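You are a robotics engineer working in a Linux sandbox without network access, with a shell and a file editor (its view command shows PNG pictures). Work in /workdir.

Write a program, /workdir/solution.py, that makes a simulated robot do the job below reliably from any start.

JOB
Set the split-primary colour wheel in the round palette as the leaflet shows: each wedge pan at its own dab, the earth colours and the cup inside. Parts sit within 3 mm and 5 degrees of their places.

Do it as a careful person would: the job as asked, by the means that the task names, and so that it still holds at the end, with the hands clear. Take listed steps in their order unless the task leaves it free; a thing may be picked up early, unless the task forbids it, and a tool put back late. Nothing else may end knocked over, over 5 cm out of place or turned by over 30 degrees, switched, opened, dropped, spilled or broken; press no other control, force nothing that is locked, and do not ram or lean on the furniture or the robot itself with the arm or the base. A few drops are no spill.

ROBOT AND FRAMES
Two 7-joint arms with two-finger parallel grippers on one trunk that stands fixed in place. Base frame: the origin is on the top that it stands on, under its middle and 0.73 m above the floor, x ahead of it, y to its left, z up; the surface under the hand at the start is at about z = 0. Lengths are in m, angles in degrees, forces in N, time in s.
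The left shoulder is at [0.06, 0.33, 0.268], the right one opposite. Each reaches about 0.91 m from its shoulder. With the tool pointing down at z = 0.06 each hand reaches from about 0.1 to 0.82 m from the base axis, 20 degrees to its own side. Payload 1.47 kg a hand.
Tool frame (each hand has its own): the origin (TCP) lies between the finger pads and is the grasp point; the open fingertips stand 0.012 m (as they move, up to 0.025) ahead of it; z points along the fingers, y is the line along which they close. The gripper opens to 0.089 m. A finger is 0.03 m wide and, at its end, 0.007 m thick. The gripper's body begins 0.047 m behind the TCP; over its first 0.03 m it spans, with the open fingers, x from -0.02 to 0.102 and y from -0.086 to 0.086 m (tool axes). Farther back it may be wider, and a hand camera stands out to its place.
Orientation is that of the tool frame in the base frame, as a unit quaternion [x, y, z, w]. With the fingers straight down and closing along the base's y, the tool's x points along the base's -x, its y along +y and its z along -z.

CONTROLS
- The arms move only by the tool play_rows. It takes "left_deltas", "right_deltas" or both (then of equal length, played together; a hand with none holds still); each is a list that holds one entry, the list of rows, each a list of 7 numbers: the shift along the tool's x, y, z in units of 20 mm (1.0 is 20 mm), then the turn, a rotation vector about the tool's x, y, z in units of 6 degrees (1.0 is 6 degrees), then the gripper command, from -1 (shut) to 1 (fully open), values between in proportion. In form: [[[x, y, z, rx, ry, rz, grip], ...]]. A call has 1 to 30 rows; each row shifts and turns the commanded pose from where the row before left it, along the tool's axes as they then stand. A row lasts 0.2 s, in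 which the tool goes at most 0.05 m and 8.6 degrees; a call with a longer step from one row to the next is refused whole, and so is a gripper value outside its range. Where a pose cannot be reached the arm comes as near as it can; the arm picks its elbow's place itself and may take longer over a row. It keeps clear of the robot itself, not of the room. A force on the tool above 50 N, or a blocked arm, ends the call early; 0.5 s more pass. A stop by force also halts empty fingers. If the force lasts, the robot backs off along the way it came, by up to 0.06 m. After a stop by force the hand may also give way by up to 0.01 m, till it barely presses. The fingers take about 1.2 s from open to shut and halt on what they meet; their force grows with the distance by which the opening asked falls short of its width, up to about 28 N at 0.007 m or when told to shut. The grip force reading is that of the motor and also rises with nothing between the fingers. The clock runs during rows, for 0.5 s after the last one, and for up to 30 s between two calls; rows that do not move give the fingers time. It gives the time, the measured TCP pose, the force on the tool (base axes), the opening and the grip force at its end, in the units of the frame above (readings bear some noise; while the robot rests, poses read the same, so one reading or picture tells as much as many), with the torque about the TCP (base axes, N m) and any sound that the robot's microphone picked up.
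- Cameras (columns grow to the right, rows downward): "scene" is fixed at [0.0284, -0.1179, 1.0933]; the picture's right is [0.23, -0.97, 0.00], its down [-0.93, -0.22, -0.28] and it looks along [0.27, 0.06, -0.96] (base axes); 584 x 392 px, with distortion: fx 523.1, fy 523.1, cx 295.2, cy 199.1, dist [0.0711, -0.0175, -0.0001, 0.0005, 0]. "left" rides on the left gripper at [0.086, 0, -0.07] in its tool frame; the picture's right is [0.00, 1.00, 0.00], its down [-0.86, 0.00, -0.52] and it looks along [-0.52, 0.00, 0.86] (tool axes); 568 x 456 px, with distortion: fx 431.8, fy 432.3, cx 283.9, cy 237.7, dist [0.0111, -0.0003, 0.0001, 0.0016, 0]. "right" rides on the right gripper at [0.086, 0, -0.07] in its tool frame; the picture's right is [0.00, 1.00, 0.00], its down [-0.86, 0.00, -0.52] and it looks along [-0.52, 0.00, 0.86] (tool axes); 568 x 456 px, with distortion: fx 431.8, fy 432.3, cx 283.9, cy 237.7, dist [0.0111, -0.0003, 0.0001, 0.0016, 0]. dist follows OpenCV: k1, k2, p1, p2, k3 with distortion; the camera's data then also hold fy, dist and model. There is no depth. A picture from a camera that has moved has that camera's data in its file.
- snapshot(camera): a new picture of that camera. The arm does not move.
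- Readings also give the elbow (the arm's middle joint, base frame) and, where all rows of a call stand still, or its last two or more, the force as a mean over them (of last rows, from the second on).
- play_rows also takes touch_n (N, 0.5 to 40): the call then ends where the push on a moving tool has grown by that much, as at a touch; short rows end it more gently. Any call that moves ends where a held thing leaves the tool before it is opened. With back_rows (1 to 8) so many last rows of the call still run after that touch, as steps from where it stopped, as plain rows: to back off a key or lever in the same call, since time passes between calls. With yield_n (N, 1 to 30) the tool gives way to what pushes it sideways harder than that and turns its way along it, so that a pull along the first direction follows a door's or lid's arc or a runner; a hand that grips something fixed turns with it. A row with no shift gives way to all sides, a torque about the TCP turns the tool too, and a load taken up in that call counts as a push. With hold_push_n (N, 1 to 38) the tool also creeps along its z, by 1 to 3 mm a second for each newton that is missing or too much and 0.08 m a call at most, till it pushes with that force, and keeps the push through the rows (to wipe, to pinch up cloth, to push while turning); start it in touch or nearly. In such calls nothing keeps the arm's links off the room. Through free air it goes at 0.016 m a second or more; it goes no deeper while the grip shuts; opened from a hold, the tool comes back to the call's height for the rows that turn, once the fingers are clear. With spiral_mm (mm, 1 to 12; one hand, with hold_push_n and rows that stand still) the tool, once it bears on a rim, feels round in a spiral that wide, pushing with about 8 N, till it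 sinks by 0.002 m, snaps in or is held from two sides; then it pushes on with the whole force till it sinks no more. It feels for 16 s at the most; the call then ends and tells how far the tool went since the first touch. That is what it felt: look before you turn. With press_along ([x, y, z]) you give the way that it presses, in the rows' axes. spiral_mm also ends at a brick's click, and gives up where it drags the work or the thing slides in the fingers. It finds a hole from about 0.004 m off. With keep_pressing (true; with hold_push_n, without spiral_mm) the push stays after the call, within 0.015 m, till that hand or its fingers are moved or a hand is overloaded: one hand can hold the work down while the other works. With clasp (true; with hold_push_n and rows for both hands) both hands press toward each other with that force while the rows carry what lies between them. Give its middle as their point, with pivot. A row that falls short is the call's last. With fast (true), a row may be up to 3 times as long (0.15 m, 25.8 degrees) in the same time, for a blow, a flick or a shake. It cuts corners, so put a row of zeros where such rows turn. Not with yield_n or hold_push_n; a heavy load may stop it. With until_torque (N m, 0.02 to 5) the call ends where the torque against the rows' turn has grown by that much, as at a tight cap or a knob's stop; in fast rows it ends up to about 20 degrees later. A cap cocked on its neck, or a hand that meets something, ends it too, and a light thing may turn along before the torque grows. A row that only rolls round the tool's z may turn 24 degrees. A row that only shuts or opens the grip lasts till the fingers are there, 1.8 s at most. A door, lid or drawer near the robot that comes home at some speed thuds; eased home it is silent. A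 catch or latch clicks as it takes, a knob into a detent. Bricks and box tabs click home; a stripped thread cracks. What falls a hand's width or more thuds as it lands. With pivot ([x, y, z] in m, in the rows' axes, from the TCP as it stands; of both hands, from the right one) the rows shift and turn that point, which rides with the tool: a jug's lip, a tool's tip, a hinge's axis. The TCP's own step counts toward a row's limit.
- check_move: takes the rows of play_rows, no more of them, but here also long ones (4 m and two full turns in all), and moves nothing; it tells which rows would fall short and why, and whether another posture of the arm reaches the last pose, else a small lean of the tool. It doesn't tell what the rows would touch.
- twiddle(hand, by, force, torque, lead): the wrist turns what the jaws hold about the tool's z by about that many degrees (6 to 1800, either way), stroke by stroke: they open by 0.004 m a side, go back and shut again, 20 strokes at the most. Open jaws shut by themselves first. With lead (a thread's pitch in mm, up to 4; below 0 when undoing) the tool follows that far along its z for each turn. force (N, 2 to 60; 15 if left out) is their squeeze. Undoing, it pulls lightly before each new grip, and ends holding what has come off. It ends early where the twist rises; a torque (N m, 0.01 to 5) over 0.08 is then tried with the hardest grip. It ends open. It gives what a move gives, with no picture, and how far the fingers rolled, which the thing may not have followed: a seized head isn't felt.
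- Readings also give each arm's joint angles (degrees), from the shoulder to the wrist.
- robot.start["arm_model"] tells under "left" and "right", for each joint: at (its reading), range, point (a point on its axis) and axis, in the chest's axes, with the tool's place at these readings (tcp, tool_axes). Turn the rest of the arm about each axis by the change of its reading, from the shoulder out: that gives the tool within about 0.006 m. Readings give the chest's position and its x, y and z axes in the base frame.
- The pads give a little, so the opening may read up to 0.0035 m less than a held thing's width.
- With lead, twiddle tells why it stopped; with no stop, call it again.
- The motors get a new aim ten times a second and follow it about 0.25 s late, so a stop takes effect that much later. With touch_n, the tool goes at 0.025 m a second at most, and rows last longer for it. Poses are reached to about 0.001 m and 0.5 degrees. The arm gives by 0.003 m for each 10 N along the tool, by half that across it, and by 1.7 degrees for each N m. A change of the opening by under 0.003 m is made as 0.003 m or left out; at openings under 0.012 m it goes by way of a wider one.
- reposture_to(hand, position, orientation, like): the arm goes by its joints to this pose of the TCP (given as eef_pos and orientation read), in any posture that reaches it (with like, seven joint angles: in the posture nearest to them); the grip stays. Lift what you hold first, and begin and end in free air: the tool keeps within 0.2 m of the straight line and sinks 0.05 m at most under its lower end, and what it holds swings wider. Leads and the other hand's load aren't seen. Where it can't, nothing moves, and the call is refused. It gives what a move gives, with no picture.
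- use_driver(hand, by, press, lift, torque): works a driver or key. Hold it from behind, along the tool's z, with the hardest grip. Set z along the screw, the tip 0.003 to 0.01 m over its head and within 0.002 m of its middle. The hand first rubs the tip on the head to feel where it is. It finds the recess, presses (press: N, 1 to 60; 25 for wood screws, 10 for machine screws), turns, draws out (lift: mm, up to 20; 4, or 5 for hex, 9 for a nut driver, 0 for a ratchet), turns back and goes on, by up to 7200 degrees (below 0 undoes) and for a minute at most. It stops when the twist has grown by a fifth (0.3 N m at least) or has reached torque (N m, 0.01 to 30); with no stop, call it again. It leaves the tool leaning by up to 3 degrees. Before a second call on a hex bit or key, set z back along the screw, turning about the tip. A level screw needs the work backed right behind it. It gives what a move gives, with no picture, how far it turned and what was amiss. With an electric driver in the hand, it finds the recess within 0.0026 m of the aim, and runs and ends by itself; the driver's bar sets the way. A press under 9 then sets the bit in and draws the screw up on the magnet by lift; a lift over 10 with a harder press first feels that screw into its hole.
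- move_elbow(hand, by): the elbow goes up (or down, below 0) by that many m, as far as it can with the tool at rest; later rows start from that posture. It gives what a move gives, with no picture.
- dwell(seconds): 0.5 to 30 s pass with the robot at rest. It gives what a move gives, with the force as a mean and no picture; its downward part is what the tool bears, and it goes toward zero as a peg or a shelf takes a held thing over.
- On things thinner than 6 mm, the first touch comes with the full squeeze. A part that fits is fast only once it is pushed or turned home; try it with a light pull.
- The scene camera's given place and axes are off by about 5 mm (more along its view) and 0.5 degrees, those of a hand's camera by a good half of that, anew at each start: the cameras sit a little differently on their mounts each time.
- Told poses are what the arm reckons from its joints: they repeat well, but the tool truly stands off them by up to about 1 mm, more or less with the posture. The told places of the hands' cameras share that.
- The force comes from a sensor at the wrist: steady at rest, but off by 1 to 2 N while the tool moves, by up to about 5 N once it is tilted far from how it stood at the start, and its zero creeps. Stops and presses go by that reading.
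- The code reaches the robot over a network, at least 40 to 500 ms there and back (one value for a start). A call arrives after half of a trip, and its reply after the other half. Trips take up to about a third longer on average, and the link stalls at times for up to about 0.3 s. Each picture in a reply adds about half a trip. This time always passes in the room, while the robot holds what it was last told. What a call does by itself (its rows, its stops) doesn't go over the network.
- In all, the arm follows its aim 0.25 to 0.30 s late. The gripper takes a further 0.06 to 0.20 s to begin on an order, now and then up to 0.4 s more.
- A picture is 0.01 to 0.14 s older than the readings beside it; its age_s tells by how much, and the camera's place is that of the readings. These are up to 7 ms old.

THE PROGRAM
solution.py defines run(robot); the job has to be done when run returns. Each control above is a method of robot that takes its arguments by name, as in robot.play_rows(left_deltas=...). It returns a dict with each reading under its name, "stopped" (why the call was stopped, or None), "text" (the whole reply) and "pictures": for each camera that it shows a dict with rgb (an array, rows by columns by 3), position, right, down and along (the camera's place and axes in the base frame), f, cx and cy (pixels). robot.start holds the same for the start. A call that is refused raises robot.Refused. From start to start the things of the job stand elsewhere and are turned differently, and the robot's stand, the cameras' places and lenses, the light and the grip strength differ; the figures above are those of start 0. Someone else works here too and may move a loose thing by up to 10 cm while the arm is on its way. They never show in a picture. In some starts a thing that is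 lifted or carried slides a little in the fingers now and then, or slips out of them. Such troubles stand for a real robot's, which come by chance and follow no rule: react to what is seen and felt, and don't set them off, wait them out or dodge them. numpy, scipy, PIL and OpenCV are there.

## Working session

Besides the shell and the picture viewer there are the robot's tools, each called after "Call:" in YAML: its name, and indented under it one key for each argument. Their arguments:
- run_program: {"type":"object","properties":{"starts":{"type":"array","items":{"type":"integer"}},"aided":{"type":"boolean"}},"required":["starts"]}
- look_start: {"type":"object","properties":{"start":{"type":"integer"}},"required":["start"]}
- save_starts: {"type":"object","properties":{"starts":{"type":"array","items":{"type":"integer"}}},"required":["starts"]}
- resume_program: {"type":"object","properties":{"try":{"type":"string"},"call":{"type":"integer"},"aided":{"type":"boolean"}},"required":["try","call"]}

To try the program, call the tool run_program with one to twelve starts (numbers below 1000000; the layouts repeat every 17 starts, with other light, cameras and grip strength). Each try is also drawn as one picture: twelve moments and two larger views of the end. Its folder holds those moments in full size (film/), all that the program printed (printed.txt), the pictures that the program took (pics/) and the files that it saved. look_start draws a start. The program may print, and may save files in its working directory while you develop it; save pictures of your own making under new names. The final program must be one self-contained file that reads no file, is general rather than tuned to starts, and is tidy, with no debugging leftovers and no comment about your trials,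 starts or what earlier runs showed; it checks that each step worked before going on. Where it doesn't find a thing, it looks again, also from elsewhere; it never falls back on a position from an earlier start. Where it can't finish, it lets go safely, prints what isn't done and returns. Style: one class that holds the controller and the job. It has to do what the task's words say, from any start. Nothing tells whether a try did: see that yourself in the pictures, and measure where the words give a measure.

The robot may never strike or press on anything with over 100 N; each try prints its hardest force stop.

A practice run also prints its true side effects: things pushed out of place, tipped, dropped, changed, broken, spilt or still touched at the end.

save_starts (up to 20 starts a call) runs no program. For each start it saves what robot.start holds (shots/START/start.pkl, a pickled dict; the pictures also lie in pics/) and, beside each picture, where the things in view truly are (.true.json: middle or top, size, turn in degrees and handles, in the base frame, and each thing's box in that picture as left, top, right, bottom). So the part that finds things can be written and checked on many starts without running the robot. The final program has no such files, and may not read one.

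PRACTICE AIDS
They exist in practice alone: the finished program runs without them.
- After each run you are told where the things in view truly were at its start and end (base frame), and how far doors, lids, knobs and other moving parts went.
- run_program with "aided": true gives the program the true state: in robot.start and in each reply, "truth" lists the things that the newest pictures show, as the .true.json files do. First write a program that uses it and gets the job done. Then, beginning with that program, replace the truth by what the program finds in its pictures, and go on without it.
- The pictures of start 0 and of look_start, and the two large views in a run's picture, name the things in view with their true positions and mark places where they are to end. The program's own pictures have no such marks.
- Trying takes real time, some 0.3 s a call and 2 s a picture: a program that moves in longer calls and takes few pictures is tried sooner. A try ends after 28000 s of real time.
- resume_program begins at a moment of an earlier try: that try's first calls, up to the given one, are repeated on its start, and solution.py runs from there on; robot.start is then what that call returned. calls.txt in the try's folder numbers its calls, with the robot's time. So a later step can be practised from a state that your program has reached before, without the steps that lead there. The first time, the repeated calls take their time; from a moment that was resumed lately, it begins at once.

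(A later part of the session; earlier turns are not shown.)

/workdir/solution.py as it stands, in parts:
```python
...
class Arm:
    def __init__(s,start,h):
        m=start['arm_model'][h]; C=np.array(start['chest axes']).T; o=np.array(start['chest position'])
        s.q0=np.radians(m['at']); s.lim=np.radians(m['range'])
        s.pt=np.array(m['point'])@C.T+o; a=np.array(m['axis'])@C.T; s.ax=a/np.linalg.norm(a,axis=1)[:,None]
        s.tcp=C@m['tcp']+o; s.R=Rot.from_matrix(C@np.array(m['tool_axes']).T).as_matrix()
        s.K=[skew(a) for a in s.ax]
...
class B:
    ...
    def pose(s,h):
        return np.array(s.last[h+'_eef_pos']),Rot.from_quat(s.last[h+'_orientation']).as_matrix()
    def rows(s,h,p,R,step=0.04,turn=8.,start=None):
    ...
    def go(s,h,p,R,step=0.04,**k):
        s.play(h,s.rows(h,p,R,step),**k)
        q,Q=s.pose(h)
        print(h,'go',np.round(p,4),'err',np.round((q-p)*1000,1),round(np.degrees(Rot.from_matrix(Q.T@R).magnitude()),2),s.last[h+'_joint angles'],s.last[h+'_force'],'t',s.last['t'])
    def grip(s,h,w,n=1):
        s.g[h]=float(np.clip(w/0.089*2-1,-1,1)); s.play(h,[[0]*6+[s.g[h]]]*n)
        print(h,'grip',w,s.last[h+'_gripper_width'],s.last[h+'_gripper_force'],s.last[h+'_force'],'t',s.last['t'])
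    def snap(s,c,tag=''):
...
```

View /workdir/v/a.png

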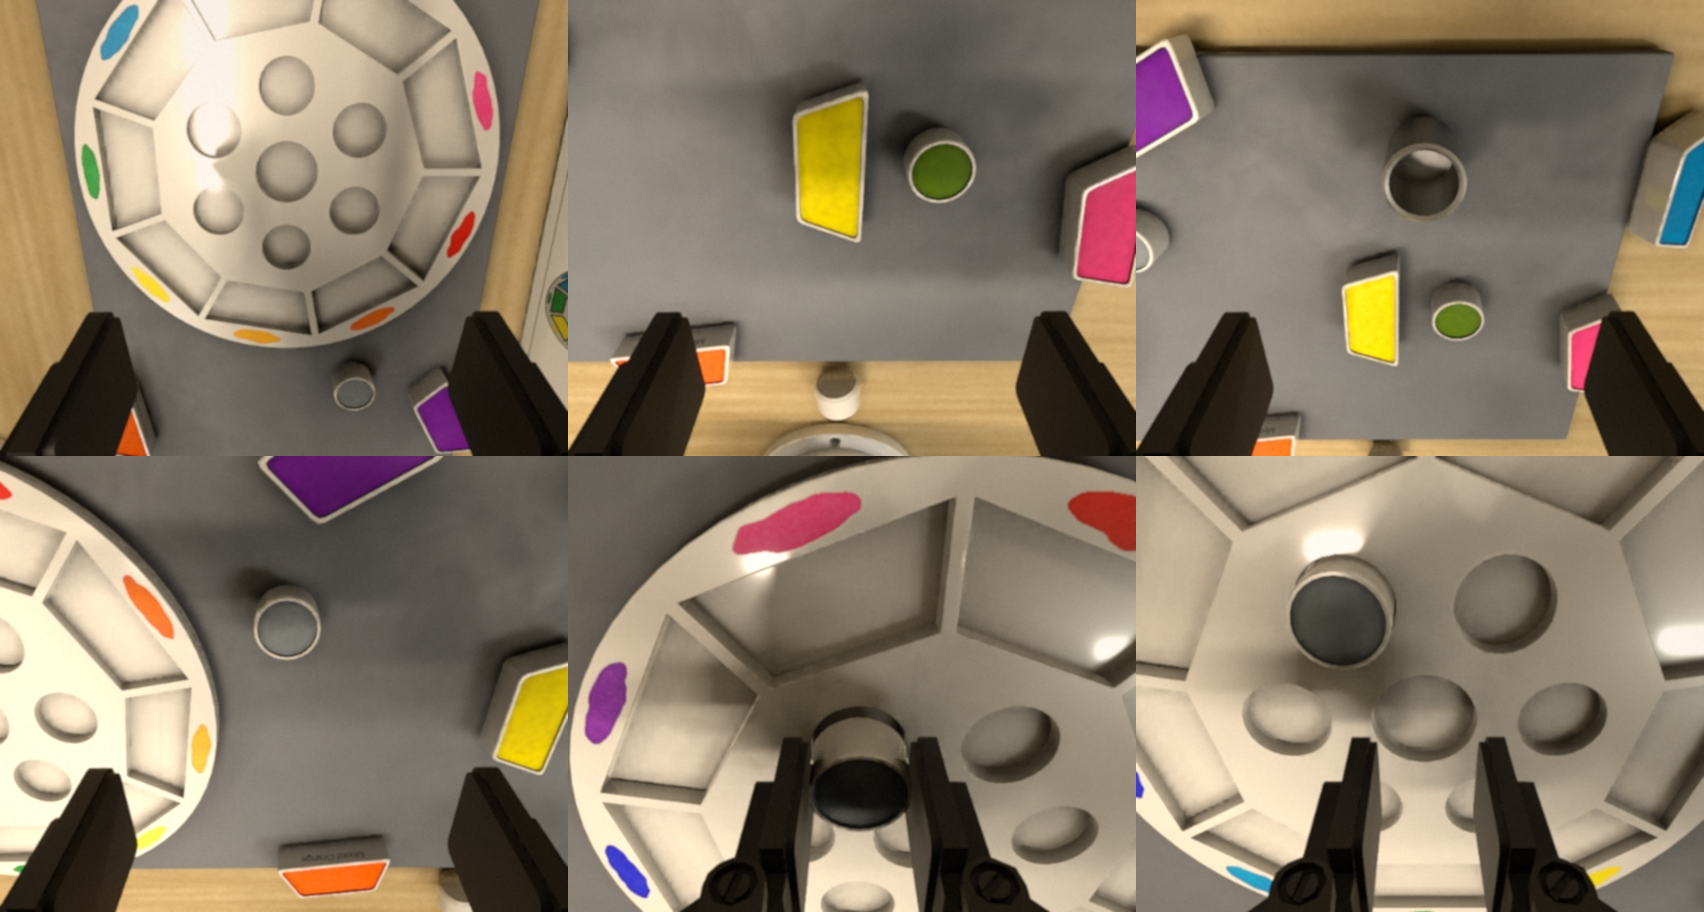

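```bash
mkdir -p /workdir/src && cd /workdir && cat > src/a_head.py <<'E'
"""Sets the split-primary colour wheel into the round palette, in the leaflet's order."""
from types import SimpleNamespace as Record

import cv2
import numpy as np
from scipy.optimize import least_squares, linear_sum_assignment
from scipy.sparse.csgraph import dijkstra
from scipy.spatial.transform import Rotation

HANDS = ("left", "right")
SIDE = {"left": 1, "right": -1}
X, Y, Z = np.eye(3)
DOWN = np.diag([-1.0, 1.0, -1.0])

# The leaflet's steps: name -> (shape, bearing of its place in the palette, paint colour).
STEPS = {
    "raw umber": ("pan", 210, (85, 55, 35)),
    "red sienna": ("pan", 270, (190, 80, 40)),
    "yellow ochre": ("pan", 330, (220, 165, 70)),
    "cool grey": ("pan", 30, (140, 150, 165)),
    "indigo": ("pan", 90, (25, 35, 90)),
    "sap green": ("pan", 150, (100, 140, 40)),
    "steel cup": ("cup", 0, (128, 128, 128)),
    "permanent rose": ("wedge", 20, (240, 70, 140)),
    "scarlet": ("wedge", 340, (225, 30, 25)),
    "lemon yellow": ("wedge", 220, (250, 235, 40)),
    "gamboge": ("wedge", 260, (250, 175, 25)),
    "phthalo blue": ("wedge", 140, (20, 140, 210)),
    "ultramarine": ("wedge", 100, (35, 45, 200)),
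    "mixed violet": ("wedge", 60, (130, 40, 170)),
    "mixed green": ("wedge", 180, (30, 160, 70)),
    "mixed orange": ("wedge", 300, (250, 110, 20)),
}
RING = {"cup": 0.0, "pan": 0.049, "wedge": 0.0945}
BOARD_HALF, BOARD_TOP = np.array([0.14, 0.43]), 0.012
PALETTE_RADIUS, PALETTE_TOP, RECESS_FLOOR, DAB_RING = 0.126, 0.027, 0.020, 0.118

OPEN = 0.089
CAMERA = np.array([0.086, 0.0, -0.07])
SIGHT = np.array([-0.39, 0.0, 0.92])
CRUISE = 0.058
REST = np.radians([0, 0, 0, 90, 0, 90, 0])
# Balls that cover the left arm in the posture REST: link, offset from the shoulder, radius.
ARM_BALLS = np.array([
    (0, 0, 0, -.22, .055), (0, 0, 0, -.17, .055), (0, 0, 0, -.12, .055), (0, 0, 0, -.07, .055),
    (1, 0, 0, 0, .06), (2, 0, -.075, 0, .06), (2, 0, -.04, .075, .06), (2, 0, 0, .14, .055),
    (3, .01, 0, .21, .055), (3, .0525, 0, .293, .055), (3, .0525, .07, .293, .055),
    (4, .12, .04, .34, .055), (4, .19, 0, .37, .05), (5, .26, .01, .37, .045),
    (5, .33, .06, .37, .04), (5, .395, .06, .37, .04), (6, .395, 0, .37, .05),
    (6, .471, 0, .37, .05), (6, .471, 0, .31, .045)])
# Balls that cover the scene camera's mast.
MAST_BALLS = np.array(
    [(0, 0, .04, .06), (.055, 0, .1, .04), (-.08, 0, .1, .04), (-.11, 0, .8, .09)]
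    + [(-.2 * s, 0, .12 + .8 * s, .035) for s in np.linspace(0, 1, 16)])


def unit(v):
    return v / np.maximum(np.linalg.norm(v, axis=-1, keepdims=True), 1e-12)


def length(v):
    return np.linalg.norm(v, axis=-1)


def turn(vector):
    """Rotation matrices from rotation vectors."""
    return Rotation.from_rotvec(vector).as_matrix()


def about(axis, degrees):
    return turn(np.multiply.outer(np.radians(degrees), axis))


def between(first, second):
    """The rotation vector, in base axes, that turns the first frame into the second."""
    return Rotation.from_matrix(second @ np.swapaxes(first, -1, -2)).as_rotvec()


def placed(points, pos, rot):
    """Points of a body, at one pose or at a batch of poses."""
    return points @ np.swapaxes(rot, -1, -2) + np.asarray(pos)[..., None, :]


def circle(radius, count):
    return about(Z, np.arange(count) * 360 / count) @ X * radius


def trapezoid(inner, outer, inset):
    """A ninth of the palette's outer ring, with its middle at the origin and x pointing outward."""
    near, far = (np.array([inner, outer]) * np.sin(np.pi / 9) - inset) / np.cos(np.pi / 9)
    return np.array([(inner, -near, 0), (outer, -far, 0), (outer, far, 0), (inner, near, 0)]) - RING["wedge"] * X


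def side_normals(outline):
    return unit(np.cross(np.roll(outline, -1, 0) - outline, Z))


def prism_planes(outline, top, bottom):
    """A convex solid as rows of (outward normal, offset)."""
    normals = side_normals(outline)
    return np.vstack([np.c_[normals, (normals * outline).sum(1)], (0, 0, 1, top), (0, 0, -1, -bottom)])


def placed_planes(planes, pos, rot):
    planes = np.asarray(planes, float)
    normals = planes[:, :3] @ rot.T
    return np.c_[normals, planes[:, 3] + normals @ pos]


def distance_to(solids, points):
    """A lower bound on each point's distance from the nearest of some convex solids."""
    flat = points.reshape(-1, 3).T
    nearest = np.min([(solid[:, :3] @ flat - solid[:, 3:]).max(0) for solid in solids], 0)
    return nearest.reshape(points.shape[:-1])


def fingertip(width):
    """How far the fingertips stand ahead of the TCP at this opening."""
    return np.sqrt(0.0547 ** 2 - (0.035 - (OPEN - width) / 2) ** 2) - 0.03


def gripper_balls(width):
    """Balls (x, y, z, radius) that cover the gripper and its camera, in tool axes."""
    finger = [(x, .0035, z, .0037) for x in (-.0118, -.004, .004, .0118) for z in (-.0032, -.011, -.02, -.032)]
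    finger += [(0, .0065, -.017, .0065), (0, .007, -.027, .007), (0, .011, -.042, .011),
               (0, .02, -.058, .016), (0, .035, -.076, .018)]
    half = np.array(finger) + (0, width / 2, fingertip(width), 0)
    half = np.vstack([half, (0, .03, -.075, .028), (0, .016, -.11, .04)])
    body = [(0, 0, -.075, .028), (0, 0, -.155, .045), (.093, 0, -.081, .021), (.065, 0, -.1, .015),
            (-.04, 0, -.098, .026)]
    return np.vstack([half, half * (1, -1, 1, 1), body])


def links(arm, joints):
    """Rotation and shift of every link, for a batch of joint angles."""
    angles = np.atleast_2d(joints) - arm.zero
    rot, shift = [np.tile(np.eye(3), (len(angles), 1, 1))], [np.zeros((len(angles), 3))]
    for j in range(7):
        rot.append(rot[-1] @ turn(angles[:, j, None] * arm.axis[j]))
        shift.append(shift[-1] + (rot[-2] - rot[-1]) @ arm.point[j])
    return np.stack(rot, 1), np.stack(shift, 1)


def forward(arm, joints):
    """Tool pose, joint axes and ball centres, for a batch of joint angles."""
    rot, shift = links(arm, joints)
    return Record(
        pos=rot[:, 7] @ arm.pos + shift[:, 7], rot=rot[:, 7] @ arm.rot,
        axis=np.einsum("njab,jb->nja", rot[:, :7], arm.axis),
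        point=np.einsum("njab,jb->nja", rot[:, :7], arm.point) + shift[:, :7],
        balls=np.einsum("njab,jb->nja", rot[:, arm.link], arm.balls) + shift[:, arm.link])


def inverse(arm, joints, pos, rot, steps, free=np.ones(7)):
    """Joint angles for a batch of tool poses by damped least squares, and which poses they reach."""
    for _ in range(steps):
        now = forward(arm, joints)
        error = np.c_[pos - now.pos, between(now.rot, rot)]
        rates = np.concatenate([np.cross(now.axis, now.pos[:, None] - now.point), now.axis], 2) * free[:, None]
        step = (rates @ np.linalg.solve(rates.swapaxes(1, 2) @ rates + 1e-4 * np.eye(6), error[..., None]))[..., 0]
        joints = joints + step / np.maximum(1, abs(step).max(1, keepdims=True) / 0.5)
        joints[:, 6] = (joints[:, 6] + np.pi) % (2 * np.pi) - np.pi
        joints[:, :6] = np.clip(joints[:, :6], *arm.limits[:, :6])
    return joints, (length(error) < 0.001) & (abs(joints[:, 6]) < arm.limits[1, 6] - 0.1)


def build_arm(start, hand):
    """The arm's model in the base frame, referred to the posture REST."""
    told = start["arm_model"][hand]
    chest, axes = np.array(start["chest position"]), np.array(start["chest axes"])
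    arm = Record(zero=np.radians(told["at"]), point=told["point"] @ axes + chest, axis=unit(told["axis"] @ axes),
                 pos=told["tcp"] @ axes + chest, rot=Rotation.from_matrix((told["tool_axes"] @ axes).T).as_matrix(),
                 limits=np.radians(np.add(told["range"], (3, -3))).T, link=ARM_BALLS[:, 0].astype(int))
    arm.balls = arm.point[0] + ARM_BALLS[:, 1:4] * (1, SIDE[hand], 1)
    rest = forward(arm, REST)
    arm.zero, arm.point, arm.axis, arm.pos, arm.rot = REST, rest.point[0], rest.axis[0], rest.pos[0], rest.rot[0]
    return arm


def ball_gaps(centres, radii, others, other_radii):
    """For each ball of a batch, the gap to the nearest of some other balls."""
    squares = ((centres ** 2).sum(-1)[..., None] + (others ** 2).sum(-1)[..., None, :]
               - 2 * centres @ np.swapaxes(others, -1, -2))
    return (np.sqrt(np.maximum(squares, 0)) - other_radii).min(-1) - radii

E
cat > src/c_motion.py <<'E'

class ColourWheel:
    """The controller of the two arms, and the job that they do."""

    def __init__(self, robot):
        self.robot = robot
        self.reading = robot.start
        self.arms = {hand: build_arm(robot.start, hand) for hand in HANDS}
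        self.aim = {hand: self.tool(hand) for hand in HANDS}
        self.opening = {hand: OPEN for hand in HANDS}
        self.mount = {hand: np.zeros(6) for hand in HANDS}
        self.random = np.random.default_rng(0)
        self.palette = self.board = self.leaflet = self.held = self.active = None
        self.parts = []

    # ---- readings

    def tool(self, hand):
        return (np.array(self.reading[hand + "_eef_pos"]),
                Rotation.from_quat(self.reading[hand + "_orientation"]).as_matrix())

    def joints(self, hand):
        return np.radians(self.reading[hand + "_joint angles"])

    def width(self, hand):
        return self.reading[hand + "_gripper_width"]

    # ---- free space

    def room(self):
        """Bench, walls, shelf, leaflet, board and palette; until they are found, a tight cell round the robot."""
        bench = np.array([(0, 0, 1.0, 0)])
        if self.board is None:
            shoulder = self.arms["left"].point[0] * (1, 1, 0)
            cell = [[(0, -1, 0, -.15)], [(-1, 0, 0, -.62)], [(-1, 0, 0, -.24), (0, 0, -1, -.76)],
                    [(-.89, 0, .45, -.34), (0, 0, 1, .27)]]
            return [bench] + [placed_planes(solid, shoulder, np.eye(3)) for solid in cell]
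        reach, span = BOARD_HALF
        middle, half = (0, 0.3) if self.leaflet is None else (self.leaflet, 0.22)
        fixed = [[(0, -1, 0, -.675)], [(-1, 0, 0, -.385)], [(-1, 0, 0, -.01), (0, 0, -1, -.76)],
                 [(1, 0, 0, reach), (-1, 0, 0, reach), (0, 1, 0, span), (0, -1, 0, span), (0, 0, 1, BOARD_TOP)],
                 [(-.89, 0, .45, -.14), (0, 0, 1, .27), (0, 1, 0, half + middle), (0, -1, 0, half - middle)]]
        palette = prism_planes(circle(PALETTE_RADIUS + 0.001, 24), 0, -PALETTE_TOP)
        return ([bench, placed_planes(palette, self.palette.pos, np.eye(3))]
                + [placed_planes(solid, self.board.pos, self.board.rot) for solid in fixed])

    def obstacles(self, without=None):
        return self.room() + [placed_planes(part.shape.planes, part.pos, part.rot)
                              for part in self.parts if part is not without and part is not self.held]

    def tool_gaps(self, balls, pos, rot, without=None):
        """The gap between the tool and everything but the robot, for a batch of poses."""
        return (distance_to(self.obstacles(without), placed(balls[:, :3], pos, rot)) - balls[:, 3]).min(-1)

    def arm_gaps(self, hand, joints, balls):
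        """Spare room of each ball, for a batch of postures: the arm's from everything, the tool's from the robot."""
        arm, other = self.arms[hand], HANDS[hand == "left"]
        now, radii = forward(arm, joints), ARM_BALLS[:, 4]
        rest = np.vstack([MAST_BALLS, np.c_[forward(self.arms[other], self.joints(other)).balls[0], radii]])
        tool = placed(balls[:, :3], now.pos, now.rot)
        moving, upper, wrist = arm.link >= 2, arm.link <= 3, arm.link >= 5
        return np.hstack([
            np.minimum(distance_to(self.room(), now.balls[:, moving]) - 0.015,
                       now.balls[:, moving, 2] - 0.055) - radii[moving],
            ball_gaps(now.balls[:, moving], radii[moving], rest[:, :3], rest[:, 3]) - 0.025,
            ball_gaps(now.balls[:, wrist], radii[wrist], now.balls[:, upper], radii[upper]) - 0.008,
            ball_gaps(tool, balls[:, 3], rest[:, :3], rest[:, 3]) - 0.025,
            ball_gaps(tool, balls[:, 3], now.balls[:, upper], radii[upper]) - 0.025,
            ball_gaps(tool, balls[:, 3], now.balls[:, arm.link == 5], radii[arm.link == 5]) - 0.015])

    def postures(self, hand, ways, rot, balls):
        """For straight ways (a batch of point lists), the best posture at the start of each and its cost."""
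        arm = self.arms[hand]
        seeds = np.array([(-swivel, -0.2, swivel, 2.0, roll, 1.2, 0)
                          for swivel in (0, -0.6, 0.6, -1.2, 1.2) for roll in (0, -1.4, 1.4)])
        owner = np.repeat(np.arange(len(ways)), len(seeds))
        toward = ways[owner, 0] - arm.point[0]
        first = np.tile(seeds, (len(ways), 1))
        first[:, 0] += np.arctan2(toward[:, 1], toward[:, 0]) * arm.axis[0, 2]
        first, good = inverse(arm, first, ways[owner, 0], rot[owner], 22, 1.0 * (np.arange(7) != 2))
        joints, gap = first, self.arm_gaps(hand, first, balls).min(1)
        for k in range(1, ways.shape[1]):
            onward, reached = inverse(arm, joints, ways[owner, k], rot[owner], 5)
            good &= reached & (abs(onward - joints).max(1) < 0.4)
            joints, gap = onward, np.minimum(gap, self.arm_gaps(hand, onward, balls).min(1))
        cost = (0.3 * abs(first[:, 2]) + 0.15 * abs(first[:, 4]) + 0.12 * abs(first - self.joints(hand)).max(1)
                + 40 * np.maximum(0, 0.02 - gap) + 2 * np.maximum(0, 0.7 - first[:, 3]))
        cost = np.where(good & (gap > 0), cost, np.inf).reshape(len(ways), -1)
        return cost.min(1), first.reshape(len(ways), -1, 7)[np.arange(len(ways)), cost.argmin(1)]

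    def choose(self, hand, ways, rot, cost, balls):
        """The cheapest of some ways that the arm can follow, as (index, posture, cost), or None."""
        order = np.argsort(cost)[:np.isfinite(cost).sum()]
        best = None
        for batch in np.split(order, range(24, len(order), 24)):
            if not len(batch) or best and best[2] < cost[batch[0]] + 0.4:
                break
            total, joints = self.postures(hand, ways[batch], rot[batch], balls)
            total += cost[batch]
            k = total.argmin()
            if total[k] < (best[2] if best else np.inf):
                best = batch[k], joints[k], total[k]
        return best

    def travel_gaps(self, hand, joints):
        """Spare room of each ball of the arm, the tool and its load, on a move through free air."""
        balls = gripper_balls(self.width(hand))
        if self.held is not None and hand == self.active:
            corners = placed(self.held.shape.corners, *self.held.in_hand)
            balls = np.vstack([balls, np.c_[corners, np.zeros(len(corners))]])
        now = forward(self.arms[hand], joints)
        centres = placed(balls[:, :3], now.pos, now.rot)
        room = np.minimum(distance_to(self.obstacles(), centres) - 0.008, centres[..., 2] - CRUISE)
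        return np.hstack([room - balls[:, 3], self.arm_gaps(hand, joints, balls)])

    def passable(self, hand, first, last, allowed):
        share = np.linspace(0, 1, 6 + int(abs(last - first) @ (40, 40, 30, 30, 15, 15, 8)))[:, None]
        joints = first + share * (last - first)
        pos = forward(self.arms[hand], joints).pos
        return (length(pos - pos[0] - share * (pos[-1] - pos[0])).max() < 0.17
                and pos[:, 2].min() > min(pos[0, 2], pos[-1, 2]) - 0.04
                and (self.travel_gaps(hand, joints) >= allowed).all())

    def route(self, hand, goal, direct):
        """Postures that lead to the goal along free straight lines in joint space, or None."""
        arm, ends = self.arms[hand], np.array([self.joints(hand), goal])
        at = forward(arm, ends)
        raised = [inverse(arm, ends, at.pos + rise * Z, at.rot, 8)[0] for rise in (0.04, 0.12, 0.25)]
        middle = forward(arm, ends.mean(0))
        raised += [inverse(arm, ends.mean(0), middle.pos + rise * Z, middle.rot, 8)[0] for rise in (0.02, 0.05, 0.12)]
        share, spread = self.random.random((2, 150, 1))
        scattered = ends[0] + share * (goal - ends[0]) + 0.6 * spread * self.random.normal(size=(150, 7))
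        nodes = np.clip(np.vstack(raised + [scattered]), *arm.limits)
        nodes = np.vstack([ends, nodes[self.travel_gaps(hand, nodes).min(1) > 0.002][:60]])
        allowed = np.minimum(0, self.travel_gaps(hand, nodes) - 0.003)
        pos = forward(arm, nodes).pos
        cost = 0.4 + length(nodes[:, None] - nodes) + 4 * length(pos[:, None] - pos)
        if not direct:
            cost[0, 1] = cost[1, 0] = np.inf
        checked = set()
        for _ in range(400):
            onward = dijkstra(cost, indices=1, return_predecessors=True)[1]
            if onward[0] < 0:
                return None
            path = [0]
            while path[-1] != 1:
                a, b = path[-1], onward[path[-1]]
                if (a, b) not in checked and not self.passable(hand, nodes[a], nodes[b], allowed[[a, b]].min(0)):
                    cost[a, b] = cost[b, a] = np.inf
                    break
                checked.add((a, b))
                path.append(b)
            else:
                return nodes[path[1:]]
        return None

    # ---- moves

    def travel(self, hand, joints, pos, rot):
        """Goes through free air to a pose, in the given posture; tells whether it got there."""
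        for direct in (True, False, False):
            route = self.route(hand, joints, direct)
            if route is None:
                continue
            at = forward(self.arms[hand], route)
            at.pos[-1], at.rot[-1] = pos, rot
            try:
                for like, *aim in zip(route, at.pos, at.rot):
                    self.reading = self.robot.reposture_to(
                        hand=hand, position=aim[0].tolist(), like=np.degrees(like).tolist(),
                        orientation=Rotation.from_matrix(aim[1]).as_quat().tolist())
                    self.aim[hand] = self.tool(hand) if self.reading["stopped"] else tuple(aim)
                    if self.reading["stopped"]:
                        return False
                return length(self.tool(hand)[0] - pos) < 0.01
            except self.robot.Refused:
                continue
        return False

    def rows(self, hand, pos, rot, step):
        start, frame = self.aim[hand]
        twist = frame.T @ between(frame, rot)
        count = int(max(length(pos - start) / step, np.degrees(length(twist)) / 6)) + 1
        return [[*((frame @ turn(twist * k / count)).T @ (pos - start) / count / 0.02).tolist(),
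                 *(np.degrees(twist) / count / 6).tolist(), float(2 * self.opening[hand] / OPEN - 1)]
                for k in range(count)]

    def move(self, hand, pos, rot=None, step=0.02, **options):
        """Moves the tool along a straight line; tells whether it went all the way."""
        start, frame = self.aim[hand]
        rot = frame if rot is None else rot
        rows = self.rows(hand, pos, rot, max(step, length(pos - start) / 29))
        self.reading = self.robot.play_rows(**{hand + "_deltas": [rows]}, **options)
        stopped = self.reading["stopped"]
        if not stopped:
            self.aim[hand] = pos, rot
        elif "as was asked" in stopped:
            way = unit(pos - start)
            self.aim[hand] = start + way * (way @ (self.tool(hand)[0] - start)), rot
        else:
            self.aim[hand] = self.tool(hand)
        return not stopped

    def in_reach(self, hand, pos, rot):
        answer = self.robot.check_move(**{hand + "_deltas": [self.rows(hand, pos, rot, 0.02)]})
        return "fall short" not in answer["text"]

    def grip(self, hand, opening):
        self.opening[hand] = float(np.clip(opening, 0, OPEN))
        self.move(hand, self.aim[hand][0])

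    def park(self, hand):
        """Takes the hand up in front of its own shoulder, its camera facing the middle of the bench."""
        yaws, heights = (grid.ravel() for grid in np.meshgrid([90, 60, 120], [0.3, 0.25]))
        rot = about(Z, -SIDE[hand] * yaws) @ DOWN
        pos = self.arms[hand].point[0] * (1, 1, 0) + 0.25 * X + heights[:, None] * Z
        best = self.choose(hand, pos[:, None], rot, 0.5 * np.arange(len(pos)), gripper_balls(OPEN))
        return best is not None and self.travel(hand, best[1], pos[best[0]], rot[best[0]])

    def use(self, hand):
        """Gives the bench to this hand."""
        if self.active not in (None, hand):
            self.park(self.active)
        self.active = hand

    def look(self, hand, target, distance, side=Z):
        """A picture of a point, taken as nearly as may be from the given side; None if it can't be had."""
        self.use(hand)
        yaw, lean, away = (grid.ravel() for grid in np.meshgrid(
            np.arange(0, 360, 20), [23, 10, 0, -12, -25], [distance, distance + 0.06, distance + 0.15]))
        rot = about(Z, yaw) @ DOWN @ about(Y, lean)
        sight = rot @ SIGHT
        pos = target - rot @ CAMERA - away[:, None] * sight
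        cost = 3 * length(sight + unit(side)) + 6 * (away - distance) + abs(lean) / 100
        balls = gripper_balls(self.width(hand))
        line = target - np.linspace(0.07, 0.25, 8)[:, None] * sight[:, None]
        columns = np.vstack([np.c_[arm.balls, ARM_BALLS[:, 4]][arm.link <= 1] for arm in self.arms.values()])
        free = ((self.tool_gaps(balls, pos, rot) > 0.02) & (distance_to(self.room(), line).min(1) > 0.005)
                & (ball_gaps(line, 0.015, columns[:, :3], columns[:, 3]).min(1) > 0)
                & ((placed(balls[:, :3], pos, rot)[..., 2] - balls[:, 3]).min(1) > CRUISE + 0.01))
        best = self.choose(hand, pos[:, None], rot, np.where(free, cost, np.inf), balls)
        if best and self.travel(hand, best[1], pos[best[0]], rot[best[0]]):
            return self.snap(hand)
        return None
E
cat > dev/collect.py <<'E'

    def snap(self, hand):
        self.reading = self.robot.dwell(seconds=0.5)
        r = self.robot.snapshot(camera=hand)
        for t in r.get('truth', []) if isinstance(r.get('truth'), list) else r.get('truth', {}).get('things', []): self.truth[t['name']] = t
        p = dict(r['pictures'][hand]); p['rgb'] = cv2.imencode('.png', p['rgb'])[1]
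        self.log.append(dict(tag=self.tag, hand=hand, pic=p, reading={k: v for k, v in self.reading.items() if k not in ('truth', 'pictures')}, truth=r.get('truth')))
        return p

import pickle, time
def run(robot):
    s = ColourWheel(robot); s.log = []; s.truth = {t['name']: t for t in robot.start['truth']}
    rep = robot.reposture_to
    class W:
        def __getattr__(_, k): return getattr(robot, k)
        def reposture_to(_, **k):
            try: r = rep(**k)
            except robot.Refused as e:
                print('REFUSED', s.tag, np.round(k['position'], 3), np.round(k['like']), e); raise
            dq = abs(np.array(r[k['hand'] + '_joint angles']) - k['like']).max(); s.n += 1
            if r['stopped'] or dq > 8: print('REP', s.tag, k['hand'], r['stopped'], np.round(k['like']), r[k['hand'] + '_joint angles'])
            return r
    s.robot = W(); s.n = 0; s.tag = 'home'
    for h in HANDS:
        p = s.aim[h][0]; s.move(h, np.r_[p[:2], max(p[2], .33)])
    for h in sorted(HANDS, key=lambda h: -SIDE[h] * s.aim[h][0][1]):
        if not s.park(h): print('no park', h)
    for h in HANDS: s.snap(h)
    pal = [t for n, t in s.truth.items() if 'palette' in n or 'board' in n]
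    print(list(s.truth)[16:], pal[:1])
    if pal: c = np.array(pal[0]['centre']) * (1, 1, 0)
    else:
        best = []
        for x in (.29, .34):
            for y in np.arange(-.245, .11, .05):
                v = 0
                for e in s.log:
                    p = e['pic']; im = cv2.imdecode(p['rgb'], 1).min(2).astype('f4'); R = np.array([p['right'], p['down'], p['along']])
                    def f(r):
                        q = (circle(r, 60) + (x, y, .027) - p['position']) @ R.T; uv = (q[:, :2] / q[:, 2:] * p['f'] + (p['cx'], p['cy'])).astype('f4')
                        return cv2.remap(im, uv[None], None, 1, borderMode=1)
                    v += np.clip(f(.113) - f(.142), -30, 30).sum()
                best.append((v, x, y))
        c = np.array([*max(best)[1:], 0]); print('centre', c)
    s.board = Record(pos=c, rot=np.eye(3)); s.palette = Record(pos=c + PALETTE_TOP * Z, rot=np.eye(3))
    def look(tag, h, *a):
        s.tag = tag; t = time.process_time(); n = s.n
        if s.look(h, *a) is None: print('no look', tag, h, a)
        if s.n - n > 1 or time.process_time() - t > 1: print(tag, h, s.n - n, round(time.process_time() - t, 1))
    for h in HANDS:
        k = SIDE[h]
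        for side in ((0, .5 * k, 1), (.45, 0, 1), (0, -.5 * k, 1), (-.5, 0, 1)): look('pal', h, s.palette.pos, .27, np.array(side))
        for x, y, side in ((-.12, .2, (-.2, -.2)), (-.12, .45, (.1, .3)), (.12, .45, (-.1, .3)), (.14, .2, (-.2, -.2))):
            look('survey', h, c + (x, k * y, 0.02), .36, np.array([side[0], side[1] * k, 1]))
        for n, t in list(s.truth.items()):
            if 'pan' not in n and 'cup' not in n or (t['centre'][1] - c[1]) * k < 0: continue
            odd = t['tilt'] > 3
            if odd or 'cup' in n or 'grey' in n or s.random.random() < .2:
                a = s.random.random() * 360
                for b in (0, 120, 240) if odd else (0,): look('close ' + n, h, np.array(t['centre']), .18, about(Z, a + b) @ (.7, 0, 1))
    s.park('right')
    print('t', s.reading['t'], len(s.log), 'cpu', time.process_time())
    pickle.dump(dict(start={k: v for k, v in robot.start.items() if k != 'pictures'}, log=s.log, centre=c), open('log.pkl', 'wb'))
E
cat src/a_head.py src/c_motion.py dev/collect.py > solution.py; python - <<'E'
import pickle,time,numpy as np,solution as S
for i in range(17):
    class R: start=pickle.load(open(f'shots/{i}/start.pkl','rb')); Refused=KeyError
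    s=S.ColourWheel(R); s.reading=dict(s.reading); out=[]
    for h in S.HANDS:
        p,r=s.tool(h); q,ok=S.inverse(s.arms[h],s.joints(h)[None],np.r_[p[:2],max(p[2],.33)],r,10); s.reading[h+'_joint angles']=np.degrees(q[0]); out.append((ok[0],s.travel_gaps(h,q).min().round(3)))
    def rep(hand,position,like,orientation):
        out.append((hand,np.round(like))); return dict(s.reading,**{hand+'_eef_pos':position,hand+'_joint angles':like,hand+'_orientation':orientation})
    R.reposture_to=rep; t=time.time()
    print(i,[bool(s.park(h)) for h in sorted(S.HANDS, key=lambda h: -S.SIDE[h] * s.aim[h][0][1])],len(out)-2,round(time.time()-t,2),out[:2],out[2:] if i<2 else '')
E
```

```text
0 [True, True] 3 0.14 [(np.True_, np.float64(0.013)), (np.True_, np.float64(0.033))] [('right', array([ -0., -46.,   0., 143.,   0.,  83.,  90.])), ('left', array([  8., -24.,   8., 122.,   6.,  71.,  14.])), ('left', array([  0., -46.,   0., 143.,   0.,  83.,  90.]))]
1 [True, True] 2 0.1 [(np.True_, np.float64(0.015)), (np.True_, np.float64(0.033))] [('right', array([  0., -46.,   0., 143.,   0.,  83.,  90.])), ('left', array([ -0., -46.,   0., 143.,   0.,  83.,  90.]))]
2 [True, True] 3 0.16 [(np.True_, np.float64(0.033)), (np.True_, np.float64(0.033))] 
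3 [True, True] 3 0.18 [(np.True_, np.float64(0.029)), (np.True_, np.float64(0.033))] 
4 [True, True] 4 0.26 [(np.True_, np.float64(-0.014)), (np.True_, np.float64(0.033))] 
5 [True, True] 3 0.15 [(np.True_, np.float64(-0.093)), (np.True_, np.float64(0.033))] 
6 [True, True] 2 0.11 [(np.True_, np.float64(0.033)), (np.True_, np.float64(0.033))] 
7 [True, True] 3 0.18 [(np.True_, np.float64(-0.025)), (np.True_, np.float64(0.033))] 
8 [True, True] 3 0.14 [(np.True_, np.float64(-0.046)), (np.True_, np.float64(0.033))] 
9 [True, True] 3 0.11 [(np.True_, np.float64(0.006)), (np.True_, np.float64(0.033))] 
10 [True, True] 3 0.12 [(np.True_, np.float64(0.02)), (np.True_, np.float64(0.033))] 
11 [True, True] 2 0.1 [(np.True_, np.float64(-0.052)), (np.True_, np.float64(0.033))] 
12 [True, True] 3 0.15 [(np.True_, np.float64(0.033)), (np.True_, np.float64(0.033))] 
13 [True, True] 2 0.1 [(np.True_, np.float64(-0.052)), (np.True_, np.float64(0.033))] 
14 [True, True] 3 0.17 [(np.True_, np.float64(-0.043)), (np.True_, np.float64(0.033))] 
15 [True, True] 3 0.16 [(np.True_, np.float64(-0.115)), (np.True_, np.float64(0.033))] 
16 [True, True] 3 0.16 [(np.True_, np.float64(0.031)), (np.True_, np.float64(0.033))] 
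```

Call:
run_program:
  starts: [0,6]
  aided: true

```text
start 0: the program ran to its end; ended at 135 s after 87 calls; force stops 0; side effects: none; picture: runs/007_start0/film.png
truly, at the start (base frame, m): scarlet wedge pan middle [0.308, 0.327, 0.022], turned -118.0 degrees; mixed orange wedge pan middle [0.214, -0.239, 0.022], turned -82.0 degrees; gamboge wedge pan middle [0.452, 0.162, 0.022], turned -71.0 degrees; lemon yellow wedge pan middle [0.34, -0.333, 0.022], turned 178.0 degrees; mixed green wedge pan middle [0.245, 0.19, 0.022], turned -112.0 degrees; phthalo blue wedge pan middle [0.416, -0.49, 0.015], turned -179.0 degrees; ultramarine wedge pan middle [0.34, 0.227, 0.022], turned -52.0 degrees; mixed violet wedge pan middle [0.459, -0.236, 0.022], turned -63.0 degrees; permanent rose wedge pan middle [0.309, -0.467, 0.022], turned -171.0 degrees; yellow ochre round pan middle [0.34, 0.155, 0.022], turned -90.0 degrees; red sienna round pan middle [0.175, -0.333, 0.015], turned 95.0 degrees; raw umber round pan middle [0.437, 0.293, 0.022], turned 67.0 degrees; sap green round pan middle [0.34, -0.383, 0.022], turned -111.0 degrees; indigo round pan middle [0.181, 0.238, 0.01], turned -116.0 degrees; cool grey round pan middle [0.39, -0.208, 0.022], turned 148.0 degrees; steel dipper cup middle [0.435, -0.363, 0.032], turned -90.0 degrees
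truly, at the end (base frame, m): scarlet wedge pan middle [0.308, 0.327, 0.022], turned -118.0 degrees; mixed orange wedge pan middle [0.214, -0.239, 0.022], turned -82.0 degrees; gamboge wedge pan middle [0.452, 0.162, 0.022], turned -71.0 degrees; lemon yellow wedge pan middle [0.34, -0.333, 0.022], turned 178.0 degrees; mixed green wedge pan middle [0.245, 0.19, 0.022], turned -112.0 degrees; ultramarine wedge pan middle [0.34, 0.227, 0.022], turned -52.0 degrees; mixed violet wedge pan middle [0.459, -0.236, 0.022], turned -63.0 degrees; permanent rose wedge pan middle [0.309, -0.467, 0.022], turned -171.0 degrees; yellow ochre round pan middle [0.34, 0.155, 0.022], turned -90.0 degrees; red sienna round pan middle [0.175, -0.333, 0.015], turned 95.0 degrees; raw umber round pan middle [0.437, 0.293, 0.022], turned 67.0 degrees; sap green round pan middle [0.34, -0.383, 0.022], turned -111.0 degrees; indigo round pan middle [0.181, 0.238, 0.01], turned -116.0 degrees; cool grey round pan middle [0.39, -0.208, 0.022], turned 148.0 degrees; steel dipper cup middle [0.435, -0.363, 0.032], turned -90.0 degrees; round palette middle [0.34, -0.045, 0.02], turned -90.0 degrees
[] []
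centre [ 0.34  -0.045  0.   ]
REP pal left None [ 54.   4.   0. 116.   0.  60. -26.] [44.4, 4.4, 10.1, 115.6, -0.9, 60.3, -25.0]
REP pal left None [  55.   -1.    0.  122.    0.   59. -125.] [42.0, -1.1, 13.1, 122.1, 0.4, 58.9, -125.2]
pal right 2 0.2
close red sienna round pan right 2 0.2
REP close steel dipper cup right None [-10.  -3.   0. 137.  11.  54.  43.] [2.2, -3.4, -12.4, 137.2, 10.4, 54.1, 43.5]
t 134.5 27 cpu 3.815658659

start 6: the program ran to its end; ended at 122 s after 79 calls; force stops 0; side effects: none; picture: runs/007_start6/film.png
truly, at the start (base frame, m): scarlet wedge pan middle [0.398, 0.161, 0.022], turned 157.0 degrees; mixed orange wedge pan middle [0.239, -0.414, 0.022], turned 41.0 degrees; gamboge wedge pan middle [0.429, -0.013, 0.022], turned -66.0 degrees; lemon yellow wedge pan middle [0.339, -0.506, 0.022], turned 89.0 degrees; phthalo blue wedge pan middle [0.452, -0.568, 0.022], turned 124.0 degrees; ultramarine wedge pan middle [0.315, 0.078, 0.022], turned -75.0 degrees; mixed violet wedge pan middle [0.452, -0.359, 0.022], turned 165.0 degrees; permanent rose wedge pan middle [0.249, -0.591, 0.022], turned 175.0 degrees; yellow ochre round pan middle [0.345, -0.026, 0.022], turned 127.0 degrees; red sienna round pan middle [0.205, -0.498, 0.022], turned 176.0 degrees; raw umber round pan middle [0.445, 0.089, 0.022], turned -74.0 degrees; sap green round pan middle [0.329, -0.647, 0.015], turned -2.0 degrees; cool grey round pan middle [0.38, -0.405, 0.022], turned 164.0 degrees; steel dipper cup middle [0.405, -0.493, 0.032], turned -31.0 degrees; colour wheel leaflet middle [0.604, -0.273, 0.133], turned -90.0 degrees; round palette middle [0.34, -0.195, 0.02], turned -90.0 degrees
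truly, at the end (base frame, m): scarlet wedge pan middle [0.398, 0.161, 0.022], turned 157.0 degrees; mixed orange wedge pan middle [0.239, -0.414, 0.022], turned 41.0 degrees; gamboge wedge pan middle [0.429, -0.013, 0.022], turned -66.0 degrees; lemon yellow wedge pan middle [0.339, -0.506, 0.022], turned 89.0 degrees; mixed green wedge pan middle [0.208, -0.003, 0.022], turned -161.0 degrees; phthalo blue wedge pan middle [0.452, -0.568, 0.022], turned 124.0 degrees; ultramarine wedge pan middle [0.315, 0.078, 0.022], turned -75.0 degrees; mixed violet wedge pan middle [0.452, -0.359, 0.022], turned 165.0 degrees; permanent rose wedge pan middle [0.249, -0.591, 0.022], turned 175.0 degrees; yellow ochre round pan middle [0.345, -0.026, 0.022], turned 127.0 degrees; red sienna round pan middle [0.205, -0.498, 0.022], turned 176.0 degrees; raw umber round pan middle [0.445, 0.089, 0.022], turned -74.0 degrees; sap green round pan middle [0.329, -0.647, 0.015], turned -2.0 degrees; indigo round pan middle [0.247, 0.066, 0.022], turned -52.0 degrees; cool grey round pan middle [0.38, -0.405, 0.022], turned 164.0 degrees; steel dipper cup middle [0.405, -0.493, 0.032], turned -31.0 degrees
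['mixed green wedge pan', 'indigo round pan'] [{'name': 'round palette', 'centre': [0.34, -0.195, 0.02], 'size': [0.252, 0.252, 0.015], 'yaw': -90.0, 'tilt': 0, 'foot_top_z': [0.012, 0.027]}]
pal left 2 0.2
survey left 2 0.3
pal right 3 0.2
t 121.9 24 cpu 3.326897831
```

```bash
ls /workdir/runs
```

```text
002_start1
003_start0
004_start0
005_start0
006_start0
007_start0
007_start6
```

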